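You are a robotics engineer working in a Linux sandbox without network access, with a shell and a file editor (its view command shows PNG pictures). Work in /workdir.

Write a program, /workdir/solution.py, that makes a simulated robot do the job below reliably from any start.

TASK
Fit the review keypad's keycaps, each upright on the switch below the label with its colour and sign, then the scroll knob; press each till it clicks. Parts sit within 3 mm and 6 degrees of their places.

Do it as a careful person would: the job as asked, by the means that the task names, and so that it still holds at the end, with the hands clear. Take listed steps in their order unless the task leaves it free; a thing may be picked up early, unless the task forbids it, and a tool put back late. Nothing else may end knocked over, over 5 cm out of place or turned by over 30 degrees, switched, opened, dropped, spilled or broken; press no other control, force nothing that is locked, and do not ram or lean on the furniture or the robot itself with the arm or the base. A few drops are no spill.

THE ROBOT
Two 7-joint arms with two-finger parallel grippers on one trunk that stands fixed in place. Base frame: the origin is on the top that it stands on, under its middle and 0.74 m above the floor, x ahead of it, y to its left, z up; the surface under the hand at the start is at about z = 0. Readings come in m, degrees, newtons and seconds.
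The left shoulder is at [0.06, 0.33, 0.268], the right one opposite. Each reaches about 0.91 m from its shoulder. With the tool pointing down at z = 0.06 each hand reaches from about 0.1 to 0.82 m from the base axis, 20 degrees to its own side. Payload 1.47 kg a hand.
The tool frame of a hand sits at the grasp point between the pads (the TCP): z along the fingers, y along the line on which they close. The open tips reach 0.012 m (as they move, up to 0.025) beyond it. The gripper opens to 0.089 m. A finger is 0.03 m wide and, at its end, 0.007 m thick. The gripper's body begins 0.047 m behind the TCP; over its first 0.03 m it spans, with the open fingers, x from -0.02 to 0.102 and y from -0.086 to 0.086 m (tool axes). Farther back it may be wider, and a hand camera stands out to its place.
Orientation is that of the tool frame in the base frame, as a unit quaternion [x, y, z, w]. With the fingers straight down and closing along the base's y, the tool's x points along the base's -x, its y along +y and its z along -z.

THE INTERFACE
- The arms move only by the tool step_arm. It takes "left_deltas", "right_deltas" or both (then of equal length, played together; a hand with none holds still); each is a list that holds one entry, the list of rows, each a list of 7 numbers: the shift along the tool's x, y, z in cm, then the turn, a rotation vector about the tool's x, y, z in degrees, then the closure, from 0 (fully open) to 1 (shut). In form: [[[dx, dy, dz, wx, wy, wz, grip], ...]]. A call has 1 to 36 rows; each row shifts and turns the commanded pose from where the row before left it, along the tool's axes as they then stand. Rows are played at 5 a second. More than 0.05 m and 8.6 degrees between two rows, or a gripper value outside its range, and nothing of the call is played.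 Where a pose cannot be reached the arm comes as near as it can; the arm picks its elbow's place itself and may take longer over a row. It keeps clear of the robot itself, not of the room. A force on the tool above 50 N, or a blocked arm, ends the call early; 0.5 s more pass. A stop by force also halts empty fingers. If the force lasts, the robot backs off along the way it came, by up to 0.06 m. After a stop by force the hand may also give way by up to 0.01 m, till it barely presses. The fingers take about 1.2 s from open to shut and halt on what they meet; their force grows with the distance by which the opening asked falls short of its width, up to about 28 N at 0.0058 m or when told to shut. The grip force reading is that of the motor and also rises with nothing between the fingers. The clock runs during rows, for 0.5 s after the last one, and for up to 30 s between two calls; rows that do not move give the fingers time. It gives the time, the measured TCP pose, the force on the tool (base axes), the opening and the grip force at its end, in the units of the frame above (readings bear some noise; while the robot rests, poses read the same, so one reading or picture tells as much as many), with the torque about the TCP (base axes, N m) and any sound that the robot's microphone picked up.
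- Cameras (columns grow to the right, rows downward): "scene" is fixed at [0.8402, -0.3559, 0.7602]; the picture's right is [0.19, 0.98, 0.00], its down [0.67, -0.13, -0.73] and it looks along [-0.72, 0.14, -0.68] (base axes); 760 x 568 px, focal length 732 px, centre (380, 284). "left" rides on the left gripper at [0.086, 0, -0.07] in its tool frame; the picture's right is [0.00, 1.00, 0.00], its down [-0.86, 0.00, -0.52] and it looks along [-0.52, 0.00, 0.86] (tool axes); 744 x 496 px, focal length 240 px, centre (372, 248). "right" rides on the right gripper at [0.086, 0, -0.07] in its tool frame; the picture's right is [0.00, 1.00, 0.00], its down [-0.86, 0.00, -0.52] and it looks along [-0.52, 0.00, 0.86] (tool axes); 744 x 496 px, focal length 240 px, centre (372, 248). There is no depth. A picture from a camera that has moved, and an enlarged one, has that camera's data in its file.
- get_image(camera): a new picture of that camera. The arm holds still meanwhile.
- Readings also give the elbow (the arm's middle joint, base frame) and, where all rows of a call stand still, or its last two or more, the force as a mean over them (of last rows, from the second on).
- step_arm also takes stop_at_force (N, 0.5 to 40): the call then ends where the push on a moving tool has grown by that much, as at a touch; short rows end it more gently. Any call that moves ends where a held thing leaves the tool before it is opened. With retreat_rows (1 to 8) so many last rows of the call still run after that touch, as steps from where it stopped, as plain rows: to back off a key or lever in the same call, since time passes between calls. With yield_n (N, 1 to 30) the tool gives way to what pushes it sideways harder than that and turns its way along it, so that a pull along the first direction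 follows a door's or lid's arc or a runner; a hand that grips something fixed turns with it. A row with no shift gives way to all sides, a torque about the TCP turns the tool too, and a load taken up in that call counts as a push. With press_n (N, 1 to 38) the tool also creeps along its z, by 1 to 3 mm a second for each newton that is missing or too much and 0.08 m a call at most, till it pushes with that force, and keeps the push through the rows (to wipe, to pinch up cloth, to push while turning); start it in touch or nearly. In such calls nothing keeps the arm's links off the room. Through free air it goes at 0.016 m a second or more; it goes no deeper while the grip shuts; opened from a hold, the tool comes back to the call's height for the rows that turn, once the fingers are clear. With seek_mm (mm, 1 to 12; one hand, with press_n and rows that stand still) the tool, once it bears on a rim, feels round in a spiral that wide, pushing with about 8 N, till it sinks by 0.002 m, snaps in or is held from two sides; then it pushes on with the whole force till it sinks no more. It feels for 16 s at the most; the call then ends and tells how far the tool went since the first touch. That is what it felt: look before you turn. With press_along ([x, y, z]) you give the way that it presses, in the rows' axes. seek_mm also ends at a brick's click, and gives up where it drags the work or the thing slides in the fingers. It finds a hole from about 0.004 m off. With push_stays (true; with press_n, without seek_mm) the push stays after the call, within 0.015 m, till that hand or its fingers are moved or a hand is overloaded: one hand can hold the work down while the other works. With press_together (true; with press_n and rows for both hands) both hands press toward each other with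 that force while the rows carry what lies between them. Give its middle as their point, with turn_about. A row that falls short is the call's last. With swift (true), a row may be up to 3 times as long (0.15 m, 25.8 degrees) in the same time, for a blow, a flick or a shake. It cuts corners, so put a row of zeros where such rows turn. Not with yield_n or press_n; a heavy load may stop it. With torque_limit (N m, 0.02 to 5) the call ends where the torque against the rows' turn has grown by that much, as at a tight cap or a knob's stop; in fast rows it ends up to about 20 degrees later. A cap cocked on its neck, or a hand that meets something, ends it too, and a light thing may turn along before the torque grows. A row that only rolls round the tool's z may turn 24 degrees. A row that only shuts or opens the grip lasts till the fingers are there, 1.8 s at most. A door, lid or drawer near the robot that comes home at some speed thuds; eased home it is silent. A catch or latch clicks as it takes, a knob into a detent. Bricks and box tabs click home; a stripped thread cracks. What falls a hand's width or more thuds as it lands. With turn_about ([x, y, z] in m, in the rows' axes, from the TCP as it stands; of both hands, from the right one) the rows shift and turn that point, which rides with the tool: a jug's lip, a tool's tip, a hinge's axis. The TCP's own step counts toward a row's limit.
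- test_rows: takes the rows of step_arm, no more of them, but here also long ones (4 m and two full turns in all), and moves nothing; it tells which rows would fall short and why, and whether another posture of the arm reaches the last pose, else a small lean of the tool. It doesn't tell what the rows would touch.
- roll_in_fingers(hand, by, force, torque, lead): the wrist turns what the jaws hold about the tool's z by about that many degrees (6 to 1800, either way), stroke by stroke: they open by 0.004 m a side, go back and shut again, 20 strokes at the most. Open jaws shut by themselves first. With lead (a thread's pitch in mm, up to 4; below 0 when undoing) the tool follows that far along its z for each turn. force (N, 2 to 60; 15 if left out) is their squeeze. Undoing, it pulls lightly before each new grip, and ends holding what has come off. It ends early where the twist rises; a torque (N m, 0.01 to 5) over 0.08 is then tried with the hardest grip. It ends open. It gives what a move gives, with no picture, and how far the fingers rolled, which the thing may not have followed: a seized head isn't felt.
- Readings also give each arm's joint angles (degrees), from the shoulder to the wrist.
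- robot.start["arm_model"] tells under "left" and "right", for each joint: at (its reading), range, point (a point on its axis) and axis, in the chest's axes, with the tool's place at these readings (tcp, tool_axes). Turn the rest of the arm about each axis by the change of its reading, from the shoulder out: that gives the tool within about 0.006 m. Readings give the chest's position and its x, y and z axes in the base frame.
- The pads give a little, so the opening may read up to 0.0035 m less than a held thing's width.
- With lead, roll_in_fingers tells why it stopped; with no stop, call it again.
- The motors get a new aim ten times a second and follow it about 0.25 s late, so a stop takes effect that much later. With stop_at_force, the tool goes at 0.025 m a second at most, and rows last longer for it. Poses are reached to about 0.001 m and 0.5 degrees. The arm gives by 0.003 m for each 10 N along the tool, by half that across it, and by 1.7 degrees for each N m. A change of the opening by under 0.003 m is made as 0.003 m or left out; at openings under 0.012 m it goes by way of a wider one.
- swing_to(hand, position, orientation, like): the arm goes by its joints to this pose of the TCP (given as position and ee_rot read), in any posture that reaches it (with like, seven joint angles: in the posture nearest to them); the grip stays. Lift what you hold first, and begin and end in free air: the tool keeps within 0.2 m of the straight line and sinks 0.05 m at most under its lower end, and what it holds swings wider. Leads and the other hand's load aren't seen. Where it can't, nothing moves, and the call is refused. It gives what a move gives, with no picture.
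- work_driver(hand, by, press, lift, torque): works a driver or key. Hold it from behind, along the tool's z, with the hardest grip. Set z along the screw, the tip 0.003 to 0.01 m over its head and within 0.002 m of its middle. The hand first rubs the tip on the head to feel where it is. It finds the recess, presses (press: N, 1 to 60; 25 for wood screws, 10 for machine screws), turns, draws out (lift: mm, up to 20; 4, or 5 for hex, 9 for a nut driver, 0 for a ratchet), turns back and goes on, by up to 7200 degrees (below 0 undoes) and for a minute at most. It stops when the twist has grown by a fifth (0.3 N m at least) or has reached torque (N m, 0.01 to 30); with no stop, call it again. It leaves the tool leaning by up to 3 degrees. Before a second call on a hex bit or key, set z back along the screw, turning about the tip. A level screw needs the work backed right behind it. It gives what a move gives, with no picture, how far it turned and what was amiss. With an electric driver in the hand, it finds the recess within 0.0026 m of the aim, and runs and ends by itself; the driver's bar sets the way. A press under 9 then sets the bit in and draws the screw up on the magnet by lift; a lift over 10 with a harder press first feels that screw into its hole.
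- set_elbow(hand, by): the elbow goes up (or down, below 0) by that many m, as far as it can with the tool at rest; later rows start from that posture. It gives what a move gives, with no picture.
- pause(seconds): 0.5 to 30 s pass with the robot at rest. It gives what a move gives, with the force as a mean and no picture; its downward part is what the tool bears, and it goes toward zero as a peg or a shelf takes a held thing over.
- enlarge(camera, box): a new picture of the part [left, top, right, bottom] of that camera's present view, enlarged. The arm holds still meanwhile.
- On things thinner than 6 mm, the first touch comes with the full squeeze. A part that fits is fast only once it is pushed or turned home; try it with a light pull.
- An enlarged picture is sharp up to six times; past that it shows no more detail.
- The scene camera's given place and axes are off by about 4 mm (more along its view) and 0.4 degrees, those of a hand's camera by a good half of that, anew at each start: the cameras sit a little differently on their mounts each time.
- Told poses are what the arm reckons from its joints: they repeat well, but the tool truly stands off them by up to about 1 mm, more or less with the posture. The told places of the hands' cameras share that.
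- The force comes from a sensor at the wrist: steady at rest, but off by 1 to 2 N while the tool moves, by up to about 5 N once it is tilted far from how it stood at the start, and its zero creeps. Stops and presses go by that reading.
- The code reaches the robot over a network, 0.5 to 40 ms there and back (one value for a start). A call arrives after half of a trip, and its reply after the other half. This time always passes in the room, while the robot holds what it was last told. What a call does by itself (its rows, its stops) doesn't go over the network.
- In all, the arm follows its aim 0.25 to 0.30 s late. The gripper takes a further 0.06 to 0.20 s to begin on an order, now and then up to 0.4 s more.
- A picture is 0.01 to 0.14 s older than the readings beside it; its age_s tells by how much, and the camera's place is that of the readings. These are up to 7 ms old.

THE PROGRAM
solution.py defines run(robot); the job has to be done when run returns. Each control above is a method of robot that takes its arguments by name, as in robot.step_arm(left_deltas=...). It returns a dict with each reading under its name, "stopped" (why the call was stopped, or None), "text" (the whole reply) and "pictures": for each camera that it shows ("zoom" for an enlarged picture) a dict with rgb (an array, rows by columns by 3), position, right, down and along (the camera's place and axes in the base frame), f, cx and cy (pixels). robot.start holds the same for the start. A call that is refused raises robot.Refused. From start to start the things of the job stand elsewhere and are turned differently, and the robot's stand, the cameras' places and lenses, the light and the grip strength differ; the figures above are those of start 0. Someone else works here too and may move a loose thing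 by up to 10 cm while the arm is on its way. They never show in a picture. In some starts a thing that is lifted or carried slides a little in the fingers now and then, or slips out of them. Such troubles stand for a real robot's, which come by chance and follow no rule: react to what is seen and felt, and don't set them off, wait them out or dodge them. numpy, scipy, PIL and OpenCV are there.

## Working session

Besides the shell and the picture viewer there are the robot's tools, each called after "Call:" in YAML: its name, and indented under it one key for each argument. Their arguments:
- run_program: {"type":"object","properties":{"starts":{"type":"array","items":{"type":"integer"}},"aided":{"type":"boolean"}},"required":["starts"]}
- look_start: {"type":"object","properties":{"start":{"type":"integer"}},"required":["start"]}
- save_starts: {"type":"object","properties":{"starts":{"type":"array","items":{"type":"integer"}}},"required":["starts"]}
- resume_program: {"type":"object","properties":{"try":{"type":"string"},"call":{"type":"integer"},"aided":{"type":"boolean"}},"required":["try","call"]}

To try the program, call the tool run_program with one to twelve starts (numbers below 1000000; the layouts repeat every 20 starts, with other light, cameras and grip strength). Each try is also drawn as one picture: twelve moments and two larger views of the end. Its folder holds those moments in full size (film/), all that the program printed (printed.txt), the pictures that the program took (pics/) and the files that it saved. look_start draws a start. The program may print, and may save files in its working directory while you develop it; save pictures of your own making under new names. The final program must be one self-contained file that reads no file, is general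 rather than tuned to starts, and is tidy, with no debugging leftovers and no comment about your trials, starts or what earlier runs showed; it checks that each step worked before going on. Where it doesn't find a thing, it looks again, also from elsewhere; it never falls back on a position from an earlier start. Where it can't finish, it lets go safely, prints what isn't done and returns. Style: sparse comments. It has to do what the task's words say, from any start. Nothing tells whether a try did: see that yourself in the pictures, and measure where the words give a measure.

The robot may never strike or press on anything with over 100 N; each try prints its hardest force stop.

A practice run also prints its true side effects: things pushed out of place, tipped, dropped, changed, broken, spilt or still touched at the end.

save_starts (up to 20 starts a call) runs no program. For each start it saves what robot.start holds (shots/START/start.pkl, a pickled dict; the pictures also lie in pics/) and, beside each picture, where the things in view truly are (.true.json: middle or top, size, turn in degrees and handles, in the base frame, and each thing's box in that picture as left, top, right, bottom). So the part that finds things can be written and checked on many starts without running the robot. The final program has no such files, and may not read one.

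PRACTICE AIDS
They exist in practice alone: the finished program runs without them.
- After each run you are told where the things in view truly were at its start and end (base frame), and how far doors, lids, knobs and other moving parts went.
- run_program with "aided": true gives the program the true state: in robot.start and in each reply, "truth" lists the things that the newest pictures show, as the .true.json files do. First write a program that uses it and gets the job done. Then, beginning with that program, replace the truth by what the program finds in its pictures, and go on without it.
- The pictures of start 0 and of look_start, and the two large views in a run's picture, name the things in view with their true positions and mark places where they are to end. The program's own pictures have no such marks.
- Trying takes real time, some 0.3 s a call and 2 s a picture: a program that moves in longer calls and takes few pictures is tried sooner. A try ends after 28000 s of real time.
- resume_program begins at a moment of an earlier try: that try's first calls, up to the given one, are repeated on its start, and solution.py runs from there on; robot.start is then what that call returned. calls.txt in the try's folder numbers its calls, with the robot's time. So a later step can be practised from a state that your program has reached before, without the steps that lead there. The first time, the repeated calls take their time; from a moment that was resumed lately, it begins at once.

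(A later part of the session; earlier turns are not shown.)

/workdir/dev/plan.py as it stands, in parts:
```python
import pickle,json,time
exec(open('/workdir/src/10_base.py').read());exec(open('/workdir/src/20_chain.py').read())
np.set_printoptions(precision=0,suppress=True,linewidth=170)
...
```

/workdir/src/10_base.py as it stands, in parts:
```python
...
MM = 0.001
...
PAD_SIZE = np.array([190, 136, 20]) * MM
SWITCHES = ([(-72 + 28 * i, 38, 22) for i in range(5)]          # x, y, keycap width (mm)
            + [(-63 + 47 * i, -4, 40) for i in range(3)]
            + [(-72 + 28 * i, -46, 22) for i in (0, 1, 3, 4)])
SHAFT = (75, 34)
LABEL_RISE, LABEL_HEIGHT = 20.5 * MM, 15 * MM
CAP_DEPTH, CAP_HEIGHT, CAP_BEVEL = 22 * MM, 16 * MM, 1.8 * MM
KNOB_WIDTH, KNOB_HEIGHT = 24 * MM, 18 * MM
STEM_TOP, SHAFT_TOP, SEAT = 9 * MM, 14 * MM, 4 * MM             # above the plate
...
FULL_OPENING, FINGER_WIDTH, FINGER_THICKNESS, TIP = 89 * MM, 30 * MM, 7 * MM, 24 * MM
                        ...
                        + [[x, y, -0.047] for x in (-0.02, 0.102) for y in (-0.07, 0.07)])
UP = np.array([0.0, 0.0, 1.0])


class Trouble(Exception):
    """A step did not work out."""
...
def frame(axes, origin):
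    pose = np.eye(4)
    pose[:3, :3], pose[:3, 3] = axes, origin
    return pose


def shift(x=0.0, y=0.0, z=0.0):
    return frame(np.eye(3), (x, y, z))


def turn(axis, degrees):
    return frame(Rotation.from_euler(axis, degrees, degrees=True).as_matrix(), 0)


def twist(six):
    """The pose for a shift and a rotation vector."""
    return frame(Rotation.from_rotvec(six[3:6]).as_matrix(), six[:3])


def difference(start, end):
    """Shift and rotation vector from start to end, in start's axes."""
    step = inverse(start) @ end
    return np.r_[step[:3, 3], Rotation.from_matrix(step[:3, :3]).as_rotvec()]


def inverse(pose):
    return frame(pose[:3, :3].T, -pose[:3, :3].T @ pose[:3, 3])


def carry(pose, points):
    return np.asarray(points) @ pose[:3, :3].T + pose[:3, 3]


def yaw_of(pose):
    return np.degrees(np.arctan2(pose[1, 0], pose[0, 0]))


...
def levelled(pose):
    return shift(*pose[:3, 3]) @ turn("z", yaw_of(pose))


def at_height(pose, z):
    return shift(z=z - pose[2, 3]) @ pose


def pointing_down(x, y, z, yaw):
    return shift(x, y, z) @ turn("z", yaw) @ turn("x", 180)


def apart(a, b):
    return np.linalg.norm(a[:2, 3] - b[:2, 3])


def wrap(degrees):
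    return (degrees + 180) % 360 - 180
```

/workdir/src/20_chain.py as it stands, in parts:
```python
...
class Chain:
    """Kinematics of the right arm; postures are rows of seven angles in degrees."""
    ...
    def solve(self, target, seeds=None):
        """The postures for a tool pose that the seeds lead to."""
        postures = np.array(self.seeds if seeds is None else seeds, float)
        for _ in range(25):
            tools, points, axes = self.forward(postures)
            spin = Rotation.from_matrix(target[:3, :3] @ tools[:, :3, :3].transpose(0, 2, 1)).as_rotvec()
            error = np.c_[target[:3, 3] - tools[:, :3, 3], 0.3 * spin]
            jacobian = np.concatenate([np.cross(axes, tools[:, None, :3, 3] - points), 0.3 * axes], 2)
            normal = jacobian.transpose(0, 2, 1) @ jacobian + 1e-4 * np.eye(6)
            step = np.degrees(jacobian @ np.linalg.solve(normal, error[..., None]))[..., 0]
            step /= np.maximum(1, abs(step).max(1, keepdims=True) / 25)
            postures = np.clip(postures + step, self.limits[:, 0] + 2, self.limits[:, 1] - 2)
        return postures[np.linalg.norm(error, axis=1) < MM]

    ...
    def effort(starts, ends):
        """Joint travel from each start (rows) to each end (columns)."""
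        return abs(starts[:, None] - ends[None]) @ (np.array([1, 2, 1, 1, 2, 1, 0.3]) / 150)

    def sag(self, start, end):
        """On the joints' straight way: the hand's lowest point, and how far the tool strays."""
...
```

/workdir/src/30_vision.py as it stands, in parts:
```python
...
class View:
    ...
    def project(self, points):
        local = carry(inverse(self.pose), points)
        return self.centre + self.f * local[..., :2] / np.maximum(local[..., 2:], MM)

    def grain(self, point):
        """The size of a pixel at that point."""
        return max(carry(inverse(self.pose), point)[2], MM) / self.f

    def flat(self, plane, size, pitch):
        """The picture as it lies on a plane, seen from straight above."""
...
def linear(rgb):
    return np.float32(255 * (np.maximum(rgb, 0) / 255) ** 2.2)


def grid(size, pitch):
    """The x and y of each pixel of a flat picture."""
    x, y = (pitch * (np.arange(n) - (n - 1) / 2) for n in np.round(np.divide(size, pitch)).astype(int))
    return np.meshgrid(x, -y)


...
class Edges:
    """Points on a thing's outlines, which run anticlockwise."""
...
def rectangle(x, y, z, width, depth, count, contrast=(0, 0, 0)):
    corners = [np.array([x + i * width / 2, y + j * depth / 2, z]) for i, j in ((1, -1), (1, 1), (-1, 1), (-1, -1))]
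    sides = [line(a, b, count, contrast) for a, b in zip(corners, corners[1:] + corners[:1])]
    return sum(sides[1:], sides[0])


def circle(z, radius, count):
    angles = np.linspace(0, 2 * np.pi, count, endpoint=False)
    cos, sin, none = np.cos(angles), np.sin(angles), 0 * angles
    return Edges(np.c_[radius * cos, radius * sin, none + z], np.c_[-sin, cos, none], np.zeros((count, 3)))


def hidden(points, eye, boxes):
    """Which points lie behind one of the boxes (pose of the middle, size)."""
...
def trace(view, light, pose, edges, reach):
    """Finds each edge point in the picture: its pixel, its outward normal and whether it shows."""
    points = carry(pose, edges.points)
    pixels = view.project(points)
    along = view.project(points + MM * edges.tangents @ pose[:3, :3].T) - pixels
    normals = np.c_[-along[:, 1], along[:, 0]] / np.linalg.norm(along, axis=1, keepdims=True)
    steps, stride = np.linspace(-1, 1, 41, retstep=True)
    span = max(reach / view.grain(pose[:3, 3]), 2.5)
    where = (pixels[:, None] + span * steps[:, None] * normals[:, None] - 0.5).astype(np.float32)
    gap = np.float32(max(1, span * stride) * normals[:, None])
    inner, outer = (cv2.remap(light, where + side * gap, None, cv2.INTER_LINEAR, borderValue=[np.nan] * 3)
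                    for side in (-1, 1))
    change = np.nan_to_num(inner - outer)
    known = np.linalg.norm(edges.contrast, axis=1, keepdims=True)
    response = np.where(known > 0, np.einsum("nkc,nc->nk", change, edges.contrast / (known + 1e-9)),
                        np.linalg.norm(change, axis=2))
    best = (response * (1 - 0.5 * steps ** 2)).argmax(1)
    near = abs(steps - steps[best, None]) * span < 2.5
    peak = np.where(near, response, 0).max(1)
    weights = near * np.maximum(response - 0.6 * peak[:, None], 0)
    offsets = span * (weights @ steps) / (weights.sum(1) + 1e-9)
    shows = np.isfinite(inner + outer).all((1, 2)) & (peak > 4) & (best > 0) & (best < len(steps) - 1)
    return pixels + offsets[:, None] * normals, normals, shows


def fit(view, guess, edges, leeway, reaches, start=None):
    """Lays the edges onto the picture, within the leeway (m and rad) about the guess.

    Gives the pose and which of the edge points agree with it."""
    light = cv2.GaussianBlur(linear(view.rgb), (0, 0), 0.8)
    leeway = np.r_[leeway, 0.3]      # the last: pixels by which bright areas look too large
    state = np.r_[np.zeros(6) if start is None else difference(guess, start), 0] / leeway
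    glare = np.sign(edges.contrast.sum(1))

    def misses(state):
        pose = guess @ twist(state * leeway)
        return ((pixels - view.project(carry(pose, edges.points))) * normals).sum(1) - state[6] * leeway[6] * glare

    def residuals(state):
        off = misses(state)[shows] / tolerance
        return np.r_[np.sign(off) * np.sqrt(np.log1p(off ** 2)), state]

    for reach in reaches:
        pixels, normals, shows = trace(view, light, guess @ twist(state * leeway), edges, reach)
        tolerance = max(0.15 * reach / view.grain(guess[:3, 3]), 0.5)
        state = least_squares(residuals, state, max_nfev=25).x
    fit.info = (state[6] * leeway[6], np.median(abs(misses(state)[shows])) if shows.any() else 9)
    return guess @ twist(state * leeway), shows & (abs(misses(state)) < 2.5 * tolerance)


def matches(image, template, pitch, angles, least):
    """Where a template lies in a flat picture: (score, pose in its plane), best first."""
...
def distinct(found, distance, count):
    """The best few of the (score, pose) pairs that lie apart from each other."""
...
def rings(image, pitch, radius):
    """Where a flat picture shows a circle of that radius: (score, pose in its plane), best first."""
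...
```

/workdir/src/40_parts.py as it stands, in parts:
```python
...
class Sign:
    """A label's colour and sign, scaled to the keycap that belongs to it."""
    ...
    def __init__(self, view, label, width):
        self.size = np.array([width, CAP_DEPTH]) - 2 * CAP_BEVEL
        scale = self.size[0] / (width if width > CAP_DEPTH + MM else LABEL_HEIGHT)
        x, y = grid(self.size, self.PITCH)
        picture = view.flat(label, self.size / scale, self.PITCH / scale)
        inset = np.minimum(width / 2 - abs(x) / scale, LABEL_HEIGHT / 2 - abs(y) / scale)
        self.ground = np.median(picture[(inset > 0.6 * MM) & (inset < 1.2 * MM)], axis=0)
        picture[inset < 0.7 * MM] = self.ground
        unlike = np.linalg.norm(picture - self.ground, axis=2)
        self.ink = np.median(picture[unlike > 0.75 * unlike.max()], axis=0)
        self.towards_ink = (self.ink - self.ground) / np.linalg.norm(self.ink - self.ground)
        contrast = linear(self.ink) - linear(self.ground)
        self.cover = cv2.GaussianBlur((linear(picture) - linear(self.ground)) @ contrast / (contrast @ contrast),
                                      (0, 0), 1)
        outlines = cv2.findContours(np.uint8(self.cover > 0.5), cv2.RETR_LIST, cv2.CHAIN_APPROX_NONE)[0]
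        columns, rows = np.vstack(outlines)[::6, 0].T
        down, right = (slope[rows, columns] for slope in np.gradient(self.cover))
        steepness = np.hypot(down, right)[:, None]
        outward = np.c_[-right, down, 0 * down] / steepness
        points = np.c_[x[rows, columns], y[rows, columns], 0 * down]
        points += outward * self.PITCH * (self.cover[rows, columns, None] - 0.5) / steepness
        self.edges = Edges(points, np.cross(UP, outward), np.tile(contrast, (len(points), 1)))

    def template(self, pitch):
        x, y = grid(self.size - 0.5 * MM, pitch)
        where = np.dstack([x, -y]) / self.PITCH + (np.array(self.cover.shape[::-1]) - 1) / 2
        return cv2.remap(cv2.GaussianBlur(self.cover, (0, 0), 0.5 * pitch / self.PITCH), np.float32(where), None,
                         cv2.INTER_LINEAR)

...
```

View /workdir/dev/o.png

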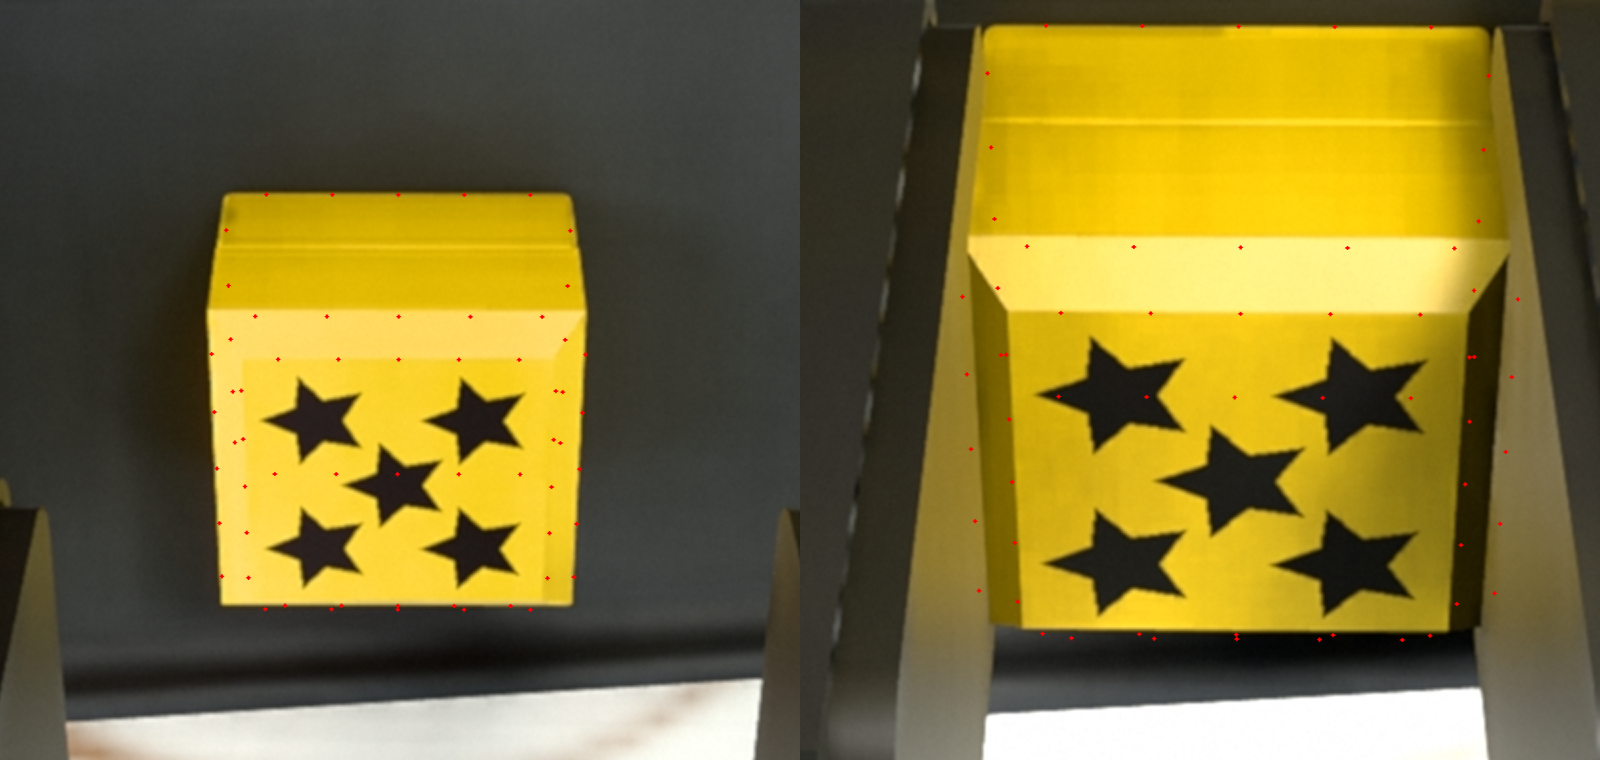

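```bash
cd /workdir; python - <<'EOF'
s=open('src/10_base.py').read()
s=s.replace("CAP_BEVEL = 22 * MM, 16 * MM, 1.8 * MM","CAP_BEVEL = 22 * MM, 16 * MM, 2 * MM\nSYMBOL_SCALE, WORD_SCALE = 1.213, 0.918                         # a keycap's sign against its label's")
s=s.replace("UP = np.array([0.0, 0.0, 1.0])\n","""GRIP_RISE = 13.5 * MM                                           # of the TCP over a held part's top
CARRY_HEIGHT = 0.095
UP = np.array([0.0, 0.0, 1.0])
""")
open('src/10_base.py','w').write(s)

s=open('src/20_chain.py').read()
s=s.replace('"""The postures for a tool pose that the seeds lead to."""','"""The posture that each seed leads to, and whether it reaches the tool pose."""')
s=s.replace("return postures[np.linalg.norm(error, axis=1) < MM]","""return postures, np.linalg.norm(error, axis=1) < MM

    def options(self, target, height):
        \"\"\"Postures at that height from which the tool can sink to the target, with their strain.\"\"\"
        low, reached = self.solve(target)
        if reached.any():
            low = low[reached]
            high, reached = self.solve(at_height(target, max(height, target[2, 3])), low)
        if not reached.any():
            return np.zeros((0, 7)), np.zeros(0)
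        return high[reached], np.maximum(self.strain(low), self.strain(high))[reached]""")
open('src/20_chain.py','w').write(s)

s=open('src/30_vision.py').read()
s=s.replace('''its pixel, its outward normal and whether it shows."""''','''its pixel and outward normal, the bright side, whether it shows."""''')
s=s.replace("return pixels + offsets[:, None] * normals, normals, shows","bright = np.sign(np.einsum(\"nk,nkc->n\", weights, change))\n    return pixels + offsets[:, None] * normals, normals, bright, shows")
s=s.replace("    glare = np.sign(edges.contrast.sum(1))\n","")
s=s.replace("state[6] * leeway[6] * glare","state[6] * leeway[6] * bright")
s=s.replace("pixels, normals, shows = trace","pixels, normals, bright, shows = trace")
s=s.replace('''    light = cv2.GaussianBlur''','''    if len(edges.points) < 8:
        return guess, np.zeros(1, bool)
    light = cv2.GaussianBlur''')
s=s.replace('''    def grain(self, point):''','''    def shows(self, points, boxes):
        """Which points lie in the picture and not behind one of the boxes."""
        pixels = self.project(points)
        inside = ((pixels > 3) & (pixels < np.array(self.rgb.shape[1::-1]) - 3)).all(1)
        return inside & ~hidden(points, self.pose[:3, 3], boxes)

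    def grain(self, point):''')
open('src/30_vision.py','w').write(s)

s=open('src/40_parts.py').read()
s=s.replace("scale = self.size[0] / (width if width > CAP_DEPTH + MM else LABEL_HEIGHT)","scale = WORD_SCALE if width > CAP_DEPTH + MM else SYMBOL_SCALE")
s+='''

class Part:
    def __init__(self, name, size, x, y, peg_top):
        self.name, self.size = name, np.array(size)
        self.seat = shift(x, y, SEAT + size[2])     # on the keypad
        self.travel = peg_top - SEAT
        self.pose, self.edges = None, None
        self.on, self.home, self.tries = False, False, 0

    def box(self, pose, margin=0.0):
        return pose @ shift(z=-self.size[2] / 2), self.size + 2 * margin

    def corners(self, pose, margin):
        middle, size = self.box(pose, margin)
        return carry(middle, (np.array(list(np.ndindex(2, 2, 2))) - 0.5) * size)

    def facing(self, view, pose, boxes):
        """Its edges that the camera can see."""
        edges = self.edges
        depth = -edges.points[:, 2:]
        normals = np.where(depth < 0.1 * MM, UP, np.cross(edges.tangents, UP) + UP * (depth < 3 * MM))
        towards = carry(inverse(pose), view.pose[:3, 3]) - edges.points
        return edges[((normals * towards).sum(1) > 5 * MM) & view.shows(carry(pose, edges.points), boxes)]

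    def refine(self, view, guess, leeway, boxes=(), start=None):
        """Its pose from its edges, and the share of them that agree."""
        pose = guess if start is None else start
        least = 3 * view.grain(pose[:3, 3])
        for reaches in ((1.5 * MM, 0.8 * MM), (0.5 * MM, 0.3 * MM)):
            pose, agree = fit(view, guess, self.facing(view, pose, boxes), leeway, np.maximum(reaches, least), pose)
        return pose, agree.mean()


class Keycap(Part):
    def __init__(self, name, x, y, width):
        super().__init__(name, (width, CAP_DEPTH, CAP_HEIGHT), x, y, STEM_TOP)
        self.label = shift(x, y + LABEL_RISE)
        self.sign = None

    def label_edges(self):
        colour = (1, 1, 1) if self.sign is None else linear(self.sign.ground)
        return rectangle(*self.label[:3, 3], self.size[0], LABEL_HEIGHT, 8, colour)

    def read_label(self, view, keypad):
        self.sign = Sign(view, keypad @ self.label, self.size[0])
        self.edges = (self.sign.edges + rectangle(0, 0, 0, *self.sign.size, 12)
                      + rectangle(0, 0, -CAP_BEVEL, *self.size[:2], 12)
                      + rectangle(0, 0, -CAP_HEIGHT, *self.size[:2], 24))

    def search(self, view, plane, picture, pitch, angles, least):
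        """Poses at which a flat picture shows its sign and colour: (score, pose), best first."""
        found = matches(picture @ self.sign.towards_ink, self.sign.template(pitch), pitch, angles, least)
        return [(score, plane @ pose) for score, pose in found]

    def has_colour(self, view, pose):
        return self.sign.has_colour(view, pose)


class Knob(Part):
    def __init__(self):
        super().__init__("scroll knob", (KNOB_WIDTH, KNOB_WIDTH, KNOB_HEIGHT), *np.multiply(SHAFT, MM), SHAFT_TOP)
        self.edges = circle(0, KNOB_WIDTH / 2, 72) + circle(-KNOB_HEIGHT, KNOB_WIDTH / 2, 72)

    def search(self, view, plane, picture, pitch, angles, least):
        return [(score, plane @ pose) for score, pose in rings(picture, pitch, KNOB_WIDTH / 2) if score > least - 0.2]

    def has_colour(self, view, pose):
        colour = view.flat(pose, (14 * MM, 14 * MM), MM).mean((0, 1))
        return np.ptp(colour) < 0.25 * colour.max() and colour.max() > 60


def locate(part, view, guess, around, angles, leeway, boxes=()):
    """A part near a guess: its score and pose, or (0, None)."""
    pitch = max(0.25 * MM, 0.8 * view.grain(guess[:3, 3]))
    picture = view.flat(guess, part.size[:2].max() + 2 * np.array([around, around]), pitch)
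    found = part.search(view, guess, picture, pitch, angles, 0.65)
    # A lone star looks alike in five turns: the keycap's edges decide.
    rivals = []
    for score, pose in found:
        if score > found[0][0] - 0.03 and all(abs(wrap(yaw_of(pose) - yaw_of(rival))) > 30 for rival in rivals):
            rivals.append(pose)
    if not rivals or not part.has_colour(view, rivals[0]):
        return 0, None
    pose, agreement = max((part.refine(view, rival, leeway, boxes) for rival in rivals), key=lambda pair: pair[1])
    locate.info = (found[0][0], agreement)
    return (found[0][0], pose) if agreement > 0.45 else (0, None)
'''
open('src/40_parts.py','w').write(s)
EOF
cat > src/50_hand.py <<'EOF'
# ---------------------------------------------------------------- the hand

def tool_pose(reply, side):
    return frame(Rotation.from_quat(reply[side + "_ee_rot"]).as_matrix(), reply[side + "_position"])


def camera_pose(picture):
    axes = np.transpose([picture["right"], picture["down"], picture["along"]])
    return frame(Rotation.from_matrix(axes).as_matrix(), picture["position"])


def rows_between(start, end, grip, stride=0.03, swivel=8.0):
    spin = difference(start, end)[3:]
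    count = int(max(np.linalg.norm(end[:3, 3] - start[:3, 3]) / stride, np.degrees(np.linalg.norm(spin)) / swivel)) + 1
    poses = [frame((start @ twist(np.r_[0, 0, 0, share * spin]))[:3, :3], (1 - share) * start[:3, 3] + share * end[:3, 3])
             for share in np.linspace(0, 1, count + 1)]
    steps = [difference(a, b) for a, b in zip(poses, poses[1:])]
    return [np.r_[100 * step[:3], np.degrees(step[3:]), grip].tolist() for step in steps]


class Hand:
    """The right hand with its camera."""

    def __init__(self, robot):
        self.robot, self.chain = robot, Chain(robot.start)
        self.grip, self.clicked = 0.0, False
        self.note(robot.start)
        self.lens = robot.start["pictures"]["right"]
        self.told_mount = self.mount = inverse(self.pose) @ camera_pose(self.lens)

    def note(self, reply):
        self.pose, self.posture = tool_pose(reply, "right"), np.array(reply["right_joint angles"])
        self.opening, self.force = reply["right_opening"], np.array(reply["right_wrist_force"])
        self.stopped = reply["stopped"]
        self.clicked |= any(sound in str(reply.get("heard")) for sound in ("snap", "click"))

    def still(self, count):
        return [[0, 0, 0, 0, 0, 0, self.grip]] * count

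    def play(self, rows, **options):
        for first in range(0, len(rows), 36):
            self.note(self.robot.step_arm(right_deltas=[rows[first:first + 36]], **options))
            if self.stopped:
                break

    def move(self, target, stride=0.03, **options):
        """Goes straight to a pose; tells whether it got there."""
        self.play(rows_between(self.pose, target, self.grip, stride) + self.still(1), **options)
        miss = difference(target, self.pose)
        return np.linalg.norm(miss[:3]) < 2.5 * MM and np.degrees(np.linalg.norm(miss[3:])) < 2

    def feel_to(self, target):
        return self.move(target, stride=5 * MM, stop_at_force=5)

    def rise(self, height):
        if self.pose[2, 3] < height - 3 * MM:
            self.move(at_height(self.pose, height), stride=0.012 if self.pose[2, 3] < 0.07 else 0.03)

    def open_to(self, opening):
        grip = float(np.clip(1 - opening / FULL_OPENING, 0, 1))
        if grip != self.grip:
            self.grip = grip
            self.play(self.still(2))

    def press(self, force, rows=6):
        """Pushes straight down, giving way to the side."""
        self.play(self.still(rows), press_n=force, yield_n=1.5 if force < 10 else 2,
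                  press_along=(-self.pose[2, :3]).tolist())

    def reaches(self, target):
        step = difference(self.pose, target)
        row = np.r_[100 * step[:3], np.degrees(step[3:]), self.grip].tolist()
        text = self.robot.test_rows(right_deltas=[[row]])["text"]
        return "every row is in reach" in text or "another posture of the arm reaches" in text

    def travel(self, target, posture=None):
        """Swings over the things on the desk to a pose in free air."""
        if posture is None:
            postures, strain = self.chain.options(target, 0)
            if not len(postures):
                raise Trouble("out of reach")
            posture = postures[np.argmin(strain + self.chain.effort(self.posture[None], postures)[0])]
        for height in (CARRY_HEIGHT, 0.13, 0.18, 0.24, 0.3):
            start, end = (at_height(pose, max(height, pose[2, 3])) for pose in (self.pose, target))
            first, last = (self.chain.solve(pose, [seed])[0][0] for pose, seed in ((start, self.posture), (end, posture)))
            lowest, stray = self.chain.sag(first, last)
            if lowest > 0.05 + np.clip(2 * (stray - 0.04), 0, 0.15):
                break
        self.rise(height)
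        try:
            self.note(self.robot.swing_to(hand="right", position=end[:3, 3].tolist(), like=last.tolist(),
                                          orientation=Rotation.from_matrix(end[:3, :3]).as_quat().tolist()))
        except self.robot.Refused as refusal:
            raise Trouble(f"the arm can't swing there: {refusal}")
        if self.stopped or not self.move(target):
            raise Trouble(f"the arm stopped on its way: {self.stopped}")

    def boxes(self, body=True):
        """The fingers and the gripper's body, as they block the camera's view."""
        fingers = [(self.pose @ shift(0, side * (self.opening / 2 + 6.5 * MM), -5 * MM), (0.026, 12 * MM, 0.06))
                   for side in (-1, 1)]
        return fingers + body * [(self.pose @ shift(z=-0.05), (0.04, self.opening + 0.07, 0.09))]

    def whole_view(self):
        """What the camera would show, without taking a picture."""
        return View(self.lens["rgb"], self.lens["f"], np.array([self.lens["cx"], self.lens["cy"]]), self.pose @ self.mount)

    def look(self, points):
        """A picture, enlarged as far as it still shows these points."""
        size = np.array(self.lens["rgb"].shape[1::-1])
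        pixels = np.clip(self.whole_view().project(points), 0, size)
        unit = size // np.gcd(*size)
        extent = unit * int(np.ceil(np.clip((np.ptp(pixels, axis=0) / unit).max(), size[0] / unit[0] / 6, np.gcd(*size))))
        corner = np.clip((pixels.min(0) + pixels.max(0) - extent) / 2, 0, size - extent).astype(int)
        picture = self.robot.enlarge(camera="right", box=np.r_[corner, corner + extent].tolist())["pictures"]["zoom"]
        self.pose = camera_pose(picture) @ inverse(self.told_mount)
        return View(picture["rgb"], picture["f"], np.array([picture["cx"], picture["cy"]]), self.pose @ self.mount)

    def vantage(self, x, y, z, yaw, height):
        """The tool pose that has the camera that high over a point, and the fingers out of its way."""
        return pointing_down(x, y, z + height, yaw) @ shift(0.2 * height) @ shift(*-self.mount[:3, 3])
EOF
cat > src/60_job.py <<'EOF'
# ---------------------------------------------------------------- the job

FLAT = [4 * MM] * 3 + [0.005, 0.005, 0.1]       # leeway of a fit to something that stands level
ALL_ROUND = range(0, 360, 5)
OVERVIEWS = [(0.28, -0.15, 180), (0.36, -0.3, 90), (0.36, 0.0, -90), (0.42, -0.15, 180)]


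class Job:
    def __init__(self, robot):
        self.robot, self.hand = robot, Hand(robot)
        self.caps = [Keycap(f"{width} mm keycap for the switch at ({x}, {y}) mm", x * MM, y * MM, width * MM)
                     for x, y, width in SWITCHES]
        self.knob = Knob()
        self.parts = self.caps + [self.knob]
        self.keypad = None
        self.holding, self.held = None, None    # the part in the fingers and its pose in the tool frame
        self.vacant = []                        # places on the tray that parts were taken from

    def work(self):
        self.park_left_arm()
        self.find_keypad()
        self.calibrate()
        for cap in self.caps:
            view = self.hand.look(cap.corners(self.keypad @ cap.label, 0))
            cap.read_label(view, self.keypad)
        self.survey(self.parts)
        for group in (self.caps, [self.knob]):
            while waiting := [part for part in group if not part.home and part.tries < 6]:
                part = min(waiting, key=lambda part: (part.tries, -self.radius(part.pose)))
                try:
                    self.mount(part)
                except Trouble as trouble:
                    print(f"{part.name}: {trouble}")
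                    part.tries += 1
                    self.recover(part)

    def radius(self, pose):
        return 0 if pose is None else np.linalg.norm(pose[:2, 3] - self.hand.chain.shoulder[:2])

    def park_left_arm(self):
        start = tool_pose(self.robot.start, "left")
        high = at_height(start, max(start[2, 3], 0.33))
        rows = rows_between(start, high, 0) + rows_between(high, frame(high[:3, :3], (0.33, 0.33, 0.33)), 0)
        self.hand.note(self.robot.step_arm(left_deltas=[rows]))

    # ------------------------------------------------------------ the keypad

    def keypad_edges(self, view, keypad):
        """The labels' outlines and the fitted keycaps' signs, where nothing hides them."""
        boxes = self.hand.boxes() + [part.box(keypad @ part.seat @ shift(z=-MM), 0.9 * MM) for part in self.parts if part.on]
        if self.holding:
            boxes.append(self.holding.box(self.hand.pose @ self.held, 2 * MM))
        edges = [cap.label_edges() for cap in self.caps]
        for cap in self.caps:
            if cap.home:
                sign = cap.sign.edges[::len(cap.sign.edges.points) // 20]
                edges.append(Edges(carry(cap.seat, sign.points), sign.tangents, sign.contrast))
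        edges = sum(edges[1:], edges[0])
        return edges[view.shows(carry(keypad, edges.points), boxes)]

    def measure_keypad(self, guess, doubt, tilt=0.003):
        """The keypad's pose from a new picture, or None if it isn't about where guessed."""
        points = carry(guess, self.keypad_edges(self.hand.whole_view(), guess).points)
        if len(points) < 30:
            return None
        view = self.hand.look(np.vstack([points + side * (doubt + 2 * MM) for side in np.vstack([np.eye(3), -np.eye(3)])]))
        leeway = [doubt, doubt, min(doubt, 0.4 * tilt), tilt, tilt, 10 * doubt]
        pose = guess
        for reaches in ((max(1.5 * doubt, 2 * MM), 2 * MM), (MM, 0.6 * MM)):
            pose, agree = fit(view, guess, self.keypad_edges(view, pose), leeway, reaches, pose)
        self.info = (agree.sum(), agree.mean())
        return pose if agree.mean() > 0.6 and agree.sum() > 25 else None

    def find_keypad(self):
        pitch = 2 * MM
        x, y = grid(PAD_SIZE[:2], pitch)
        pattern = np.zeros(x.shape)
        for cap in self.caps:
            column = abs(x - cap.seat[0, 3]) < cap.size[0] / 2
            pattern[column & (abs(y - cap.label[1, 3]) < LABEL_HEIGHT / 2)] = 1
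            pattern[column & (abs(y - cap.seat[1, 3]) < CAP_DEPTH / 2)] = cap.on
        plane, size = shift(0.33, -0.1, PAD_SIZE[2]), (0.6, 0.9)
        for x, y, yaw in OVERVIEWS:
            try:
                self.hand.travel(self.hand.vantage(x, y, 0, yaw, 0.42))
            except Trouble:
                continue
            picture = self.hand.look(carry(plane, rectangle(0, 0, 0, *size, 3).points)).flat(plane, size, pitch)
            vivid = 2 * picture.max(2) - picture.min(2)
            for _, pose in distinct(matches(vivid, cv2.GaussianBlur(pattern, (0, 0), 1), pitch, range(0, 360, 3), 0.3),
                                    0.02, 3):
                keypad = self.measure_keypad(plane @ pose, 4 * MM, tilt=0.015)
                if keypad is not None:
                    self.keypad = at_height(levelled(keypad), PAD_SIZE[2])
                    return
        raise Trouble("the keypad is nowhere to be seen")

    def calibrate(self):
        """Finds how the camera sits on the hand from views of the keypad; ends over the keypad."""
        hand = self.hand
        for _ in range(3):
            sights = []
            for yaw in (180, 100, 260, 140, 220, 0):
                if len(sights) == 3:
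                    break
                try:
                    hand.travel(hand.vantage(*carry(self.keypad, (-0.015, 0.015, 0)), yaw, 0.21))
                except Trouble:
                    continue
                seen = self.measure_keypad(self.keypad, 4 * MM, tilt=0.015)
                if seen is None:
                    sights = []
                    break
                sights.append((hand.pose, inverse(hand.pose @ hand.mount) @ seen))

            def residuals(state):
                mount, keypad = hand.told_mount @ twist(state[:6]), self.keypad @ twist(np.r_[state[6:8], 0, 0, 0, state[8]])
                misses = [difference(keypad, tool @ mount @ sight) / ([0.4 * MM] * 3 + [0.002] * 3) for tool, sight in sights]
                return np.concatenate(misses + [state[:6] / ([3 * MM] * 3 + [0.005] * 3)])

            if sights:
                result = least_squares(residuals, np.zeros(9), x_scale=MM)
                self.info = (result.x, result.fun)
                if abs(result.fun).max() < 5:
                    hand.mount = hand.told_mount @ twist(result.x[:6])
                    self.keypad = hand.pose @ hand.mount @ sights[-1][1]
                    return
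            self.find_keypad()
        raise Trouble("the keypad can't be measured")

    # ------------------------------------------------------------ loose parts

    def sightings(self, plane, size):
        """The loose parts on a patch of the desk: (score, pose, part)."""
        view = self.hand.look(carry(plane, rectangle(0, 0, 0, *size, 3).points))
        picture = view.flat(plane, size, MM)
        taken = [self.keypad @ cap.label for cap in self.caps] + [self.keypad @ part.seat for part in self.parts if part.on]
        found = []
        for part in (part for part in self.parts if not part.on):
            for _, rough in distinct(part.search(view, plane, picture, MM, range(0, 360, 15), 0.6), 8 * MM, 8):
                if part.has_colour(view, rough) and all(apart(rough, other) > 9 * MM for other in taken):
                    score, pose = locate(part, view, rough, 4 * MM, ALL_ROUND, FLAT)
                    if score > 0.8:
                        found.append((score, pose, part))
        return found

    def survey(self, wanted):
        """Looks the desk over, patch by patch and from several sides, until these parts are found."""
        known = [part.pose for part in wanted if part.pose is not None]
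        centre = known[0] if known else shift(0.3, -0.3)
        patches = [shift(centre[0, 3] + 0.15 * i, centre[1, 3] + 0.24 * j, 0.02) for i in range(-3, 4) for j in range(-4, 5)]
        patches = [patch for patch in patches if 0.07 < patch[0, 3] < 0.62 and -0.7 < patch[1, 3] < 0.3]
        for x, y, yaw in OVERVIEWS:
            try:
                self.hand.travel(self.hand.vantage(x, y, 0, yaw, 0.42))
            except Trouble:
                continue
            found = []
            for patch in sorted(patches, key=lambda patch: apart(patch, centre)):
                if not self.hand.whole_view().shows(patch[None, :3, 3], self.hand.boxes())[0]:
                    continue
                found += self.sightings(patch, (0.2, 0.29))
                assigned = self.assign(found)
                if all(part in assigned for part in wanted):
                    break
            for part, pose in assigned.items():
                part.pose = pose
            wanted = [part for part in wanted if part not in assigned]
            if not wanted:
                return
        for part in wanted:
            part.pose = None

    def assign(self, found):
        """Gives each sighting to the part it is most like; twins go by their last place, else by their turn."""
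        common = np.degrees(np.angle(sum(score ** 20 * np.exp(1j * np.radians(yaw_of(pose))) for score, pose, _ in found)))

        def merit(sighting):
            score, pose, part = sighting
            if part.pose is not None:
                return score + 0.03 * (apart(pose, part.pose) < 0.01)
            return score + 0.03 * (abs(wrap(yaw_of(pose) - common)) < 90)

        assigned = {}
        for score, pose, part in sorted(found, key=merit, reverse=True):
            best = max(other[0] for other in found if apart(pose, other[1]) < 0.012)
            if part not in assigned and score > best - 0.025 and all(apart(pose, other) > 0.012 for other in assigned.values()):
                assigned[part] = pose
        return assigned

    # ------------------------------------------------------------ planning

    def fingers_fit(self, part, tool, opening):
        """Whether the fingers, open that wide, are clear of the other parts and the keypad."""
        boxes = [other.box(self.keypad @ other.seat if other.on else other.pose, 1.5 * MM)
                 for other in self.parts if other is not part and (other.on or other.pose is not None)]
        boxes.append((self.keypad @ shift(z=-PAD_SIZE[2] / 2), PAD_SIZE + 3 * MM))
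        tips = [(x, side * (opening / 2 + y), TIP) for side in (-1, 1) for y in (0, FINGER_THICKNESS)
                for x in np.linspace(-0.5, 0.5, 5) * FINGER_WIDTH]
        return not hidden(carry(tool, tips), tool[:3, 3] + UP, boxes).any()

    def span(self, part, grip):
        """The part's width between the fingers."""
        return part.size[1] if part is self.knob else abs(grip[:3, 1]) @ part.size

    def choose(self, part, routes):
        """Of the routes (grip, where the part goes, extra cost), the easiest that the arm can do."""
        chain, ranked = self.hand.chain, []
        for grip, goal, extra in routes:
            if not self.fingers_fit(part, part.pose @ grip, self.span(part, grip) + 8 * MM):
                continue
            (takes, take_strain), (puts, put_strain) = (chain.options(pose @ grip, CARRY_HEIGHT) for pose in (part.pose, goal))
            if len(takes) and len(puts):
                costs = ((take_strain + 0.5 * chain.effort(self.hand.posture[None], takes)[0])[:, None]
                         + put_strain + chain.effort(takes, puts))
                i, j = np.unravel_index(costs.argmin(), costs.shape)
                ranked.append((costs.min() + extra, grip, goal, takes[i], puts[j]))
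        for _, grip, goal, take, put in sorted(ranked, key=lambda route: route[0]):
            if self.hand.reaches(part.pose @ grip) and self.hand.reaches(goal @ grip):
                return grip, goal, take, put
        return None

    def direct_routes(self, part):
        """Fingers go between the rows, as keycaps in a row stand too close; the camera best faces the labels."""
        seat = self.keypad @ part.seat
        for angle in (0, 180):
            extra = 0.7 * (np.cos(np.radians(angle)) * (part.seat[0, 3] + 0.016) > 0.02)
            grip = turn("z", angle) @ shift(z=GRIP_RISE) @ turn("x", 180)
            if part is not self.knob:
                yield grip, seat, extra
                continue
            for yaw in range(0, 360, 45):
                grip = turn("z", yaw) @ shift(z=GRIP_RISE) @ turn("x", 180)
                yield grip, seat @ turn("z", angle - yaw), extra

    def staging_routes(self, part):
        """Any grip, to a free place on the tray where the arm has more room."""
        for angle in range(0, 360, 90):
            for lean, offset in ((0, 0), (0, -5), (0, 5), (-12, 0), (12, 0), (-20, -4), (20, 4)):
                grip = (turn("z", angle) @ shift(offset * MM, 0, -8 * MM) @ turn("y", lean)
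                        @ shift(z=GRIP_RISE + 8 * MM + abs(lean) * 0.1 * MM) @ turn("x", 180))
                goal = self.free_place(part) @ turn("z", yaw_of(part.pose))
                yield grip, goal, abs(lean) / 10 + abs(offset) / 10

    def free_place(self, part):
        others = [other.pose for other in self.parts if other is not part and not other.on and other.pose is not None]

        def merit(place):
            room = min([apart(place, other) for other in others] + [0.06])
            return room - 0.1 * abs(self.radius(place) - 0.3)

        return max(self.vacant or [shift(*part.pose[:3, 3]) @ shift(z=-part.size[2])], key=merit) @ shift(z=part.size[2])

    # ------------------------------------------------------------ handling

    def mount(self, part):
        if not part.on:
            if part.pose is None:
                raise Trouble("not found")
            route = self.choose(part, self.direct_routes(part))
            if route is None:
                self.restage(part)
                raise Trouble("moved to where it can be taken the right way")
            grip, goal, take, put = route
            self.take(part, grip, take)
            self.set_on(part, goal @ grip, put)
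        self.press_home(part)

    def restage(self, part):
        route = self.choose(part, self.staging_routes(part))
        if route is None:
            raise Trouble("no grip reaches it")
        grip, goal, take, put = route
        self.take(part, grip, take)
        self.lay_down(part, goal, put)

    def take(self, part, grip, posture):
        hand, span = self.hand, self.span(part, grip)
        hand.open_to(span + 10 * MM)
        hand.travel(at_height(part.pose @ grip, CARRY_HEIGHT), posture)
        view = hand.look(part.corners(part.pose, 0.015))
        _, pose = locate(part, view, part.pose, 0.015, ALL_ROUND, FLAT, hand.boxes(body=False))
        if pose is None:
            raise Trouble("it isn't where it was")
        moved = apart(pose, part.pose) > 6 * MM or abs(wrap(yaw_of(pose) - yaw_of(part.pose))) > 10
        part.pose = levelled(pose)
        if moved:
            raise Trouble("it has been moved")
        target = part.pose @ grip
        if not (hand.move(shift(z=0.02) @ target) and hand.feel_to(target)):
            raise Trouble("the fingers didn't get round it")
        hand.open_to(0)
        if abs(hand.opening - span) > 3 * MM:
            raise Trouble(f"the fingers shut to {hand.opening / MM:.0f} mm")
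        self.holding, self.held = part, inverse(hand.pose) @ part.pose
        self.held[1, 3] = 0
        self.vacant.append(shift(*part.pose[:3, 3]) @ shift(z=-part.size[2]))
        hand.rise(CARRY_HEIGHT)
        self.check_hold()

    def check_hold(self):
        if self.hand.opening < 12 * MM:
            self.holding = None
            raise Trouble("it slipped out of the fingers")

    def measure_held(self):
        """Updates the held part's pose in the tool frame."""
        self.check_hold()
        hand, part = self.hand, self.holding
        view = hand.look(part.corners(hand.pose @ self.held, 6 * MM))
        guess = hand.pose @ self.held
        _, pose = locate(part, view, guess, 8 * MM, range(-6, 7, 3), [3 * MM, 3 * MM, 2 * MM, 0.01, 0.05, 0.02],
                         hand.boxes(body=False))
        if pose is None:
            raise Trouble("it doesn't sit right in the fingers")
        self.held = inverse(hand.pose) @ pose

    def lay_down(self, part, goal, posture=None):
        hand = self.hand
        hand.travel(at_height(goal @ inverse(self.held), CARRY_HEIGHT), posture)
        self.measure_held()
        target = goal @ inverse(self.held)
        hand.move(shift(z=0.022) @ target)
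        hand.feel_to(shift(z=-3 * MM) @ target)
        part.pose = hand.pose @ self.held
        self.let_go()
        hand.rise(CARRY_HEIGHT)

    def let_go(self):
        self.hand.open_to(self.hand.opening + 6 * MM)
        self.holding = None

    def seated(self, part):
        """The tool pose that has the held part on its seat."""
        target = self.keypad @ part.seat @ inverse(self.held)
        if part is self.knob:
            spin = yaw_of(self.hand.pose) - yaw_of(target)
            target = self.keypad @ part.seat @ turn("z", spin) @ inverse(self.held)
        return target

    def settle_at(self, target):
        """Nudges the hand until it stands over the target."""
        for _ in range(4):
            if not self.hand.move(target, stride=4 * MM):
                raise Trouble("the hand doesn't get over the switch")
            if apart(self.hand.pose, target) < 0.25 * MM:
                break

    def set_on(self, part, tool, posture):
        """Puts the held part onto its stem and lets go of it."""
        hand = self.hand
        hand.travel(at_height(tool, CARRY_HEIGHT), posture)
        self.measure_held()
        self.follow_keypad(3 * MM)
        if not hand.feel_to(shift(z=part.travel + 3 * MM) @ self.seated(part)):
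            raise Trouble("something is in the way over the switch")
        hand.clicked = False
        for x, y in ((0, 0), (0, 0), (1, 0), (-1, 0), (0, 1), (0, -1), (2, 0), (-2, 0)):
            self.measure_held()
            self.follow_keypad(0.7 * MM)
            self.settle_at(shift(z=part.travel + 2 * MM) @ self.seated(part) @ shift(0.8 * x * MM, 0.8 * y * MM))
            hand.press(5, rows=8)
            hand.press(9)
            self.check_hold()
            if hand.pose[2, 3] - self.seated(part)[2, 3] < part.travel - 2.7 * MM:
                break
            hand.move(shift(z=7 * MM) @ hand.pose, stride=4 * MM)
        else:
            raise Trouble("it doesn't go onto its stem")
        self.inserted(part)
        self.let_go()
        part.on, part.home = True, hand.clicked

    def inserted(self, part):
        pass

    def follow_keypad(self, doubt):
        keypad = self.measure_keypad(self.keypad, doubt)
        if keypad is None:
            raise Trouble("the keypad isn't where it was")
        self.keypad = keypad

    def press_home(self, part):
        """Presses the part with the shut fingertips till it clicks."""
        hand = self.hand
        top = self.keypad @ part.seat
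        above = pointing_down(*top[:3, 3] + (TIP + part.travel + MM) * UP, yaw_of(hand.pose))
        if not part.home:
            hand.rise(above[2, 3])
            hand.move(above)
            hand.open_to(0)
            hand.clicked = False
            for force in (6, 14, 22, 30, 38):
                hand.press(force)
                if hand.clicked:
                    break
            part.home = hand.clicked
        hand.rise(CARRY_HEIGHT)
        if not part.home:
            raise Trouble("it didn't click")

    def recover(self, part):
        self.hand.rise(CARRY_HEIGHT)
        if self.holding:
            self.lay_down(part, self.free_place(part) @ turn("z", yaw_of(self.hand.pose @ self.held)))
        self.find_keypad()
        if not part.on:
            self.survey([part])

    def leave(self):
        self.hand.rise(0.2)
        self.hand.open_to(FULL_OPENING)


def run(robot):
    job = Job(robot)
    try:
        job.work()
    except (Trouble, robot.Refused) as trouble:
        print(f"Giving up: {trouble}")
    job.leave()
    for part in job.parts:
        if not part.home:
            print(f"Not done: the {part.name} is {'not clicked home' if part.on else 'not fitted'}.")
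EOF
cat > dev/hooks.py <<'EOF'


# ======== development hooks
import pickle, time, traceback
np.set_printoptions(precision=2, suppress=True, linewidth=200)
NAMES='one two three four five remove report reply up down undo done knob'.split()
LOG=[]; T0=time.time(); STATE={}
def _show(p): return 'None' if p is None else '%s yaw %.1f tilt %s'%(p[:3,3]*1000,yaw_of(p),np.degrees(p[2,:2]))
def _d(a,b):
    d=difference(a,b); return np.r_[d[:3]*1000,np.degrees(d[3:])]
def say(*a): print('[%4.0f|%4.0f]'%(time.time()-T0,STATE.get('clock',0)),*a,flush=True)
def wrapm(cls,name,after=None,before=None):
    f=getattr(cls,name)
    def g(self,*a,**k):
        STATE.setdefault('stack',[]).append(name)
        try:
            if before: before(self,*a,**k)
            r=f(self,*a,**k)
        finally: STATE['stack'].pop()
        if after: after(self,r,*a,**k)
        return r
    setattr(cls,name,g)
def _init(j,r,robot):
    STATE['job']=j
    for n,p in zip(NAMES,j.parts): p.name=n
wrapm(Job,'__init__',_init)
def _note(h,r,reply):
    STATE['clock']=reply.get('clock',0)
    if reply['stopped'] or reply.get('heard'): say('   stop/heard:',reply['stopped'],reply.get('heard'),h.pose[:3,3]*1000,'open',h.opening,STATE['stack'])
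wrapm(Hand,'note',_note)
def _look(h,v,pts):
    j=STATE['job']
    LOG.append(dict(stack=list(STATE['stack']),png=cv2.imencode('.png',v.rgb)[1],f=v.f,centre=v.centre,cam=v.pose,tool=h.pose,opening=h.opening,keypad=j.keypad,held=j.held,
        holding=j.holding and j.holding.name,part=STATE.get('part'),poses=[p.pose for p in j.parts],on=[p.on for p in j.parts],home=[p.home for p in j.parts],clock=STATE['clock']))
wrapm(Hand,'look',_look)
wrapm(Job,'measure_keypad',lambda j,r,g,*a,**k: say('   pad #%d'%(len(LOG)-1),None if r is None else _d(g,r),np.array(getattr(j,'info',0))))
wrapm(Job,'find_keypad',lambda j,r: say('keypad',_show(j.keypad)))
wrapm(Job,'calibrate',lambda j,r: say('calib',j.info[0]*1000,'res',abs(j.info[1]).max().round(1),_show(j.keypad)))
wrapm(Job,'sightings',lambda j,r,pl,s: say('  tile #%d'%(len(LOG)-1),pl[:2,3],' '.join('%s:%.2f'%(p.name,s) for s,_,p in r if s>.88)))
wrapm(Job,'survey',lambda j,r,w: [say('  at',p.name,_show(p.pose)) for p in w])
def _mount(j,p): STATE['part']=p.name; say('== mount',p.name,'try',p.tries)
wrapm(Job,'mount',before=_mount)
wrapm(Job,'choose',lambda j,r,p,_: say('  route',r and ('yaw %.0f -> %.0f'%(yaw_of(p.pose@r[0]),yaw_of(r[1]@r[0])),r[2].round(),r[3].round())))
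wrapm(Job,'take',lambda j,r,p,*a: say('  taken',_show(p.pose),np.array(locate.info),'open',j.hand.opening,'J',j.hand.posture.round()))
def _mh0(j): STATE['held']=j.held
wrapm(Job,'measure_held',lambda j,r: say('   held #%d'%(len(LOG)-1),j.held[:3,3]*1000,'d',_d(STATE['held'],j.held),np.array(locate.info)),_mh0)
def _press(h,r,force,**k):
    j=STATE['job'];p=[p for p in j.parts if p.name==STATE['part']][0]
    say('   press',force,_d(j.seated(p),h.pose) if j.holding else carry(inverse(j.keypad@p.seat),carry(h.pose,[0,0,TIP]))*1000,'F',h.force)
wrapm(Hand,'press',_press)
wrapm(Job,'settle_at',lambda j,r,t: say('   settled',_d(t,j.hand.pose)))
def _ins(j,r,p):
    try:
        j.measure_held();j.follow_keypad(0.7*MM)
        say('  IN',p.name,_d(j.seated(p),j.hand.pose))
    except Trouble as e: say('  IN?',e)
wrapm(Job,'inserted',_ins)
for _n in ('set_on','press_home','lay_down','restage','recover'): wrapm(Job,_n)
_run=run
def run(robot):
    try: _run(robot)
    except Exception: traceback.print_exc(file=__import__('sys').stdout)
    say('end')
    pickle.dump(LOG,open('views.pkl','wb'))
EOF
cat > build.sh <<'EOF'
#!/bin/bash
# build.sh [final]
cd /workdir; out=solution.py; : > $out; first=1
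for f in src/[1-9]*.py; do [ $first = 1 ] || printf '\n\n' >> $out; first=0; cat $f >> $out; done
[ "$1" = final ] || cat dev/hooks.py >> $out
[ -n "$2" ] && cat $2 >> $out
python -m py_compile $out && wc -l $out
EOF
chmod +x build.sh; ./build.sh
```

```text
1106 solution.py
```

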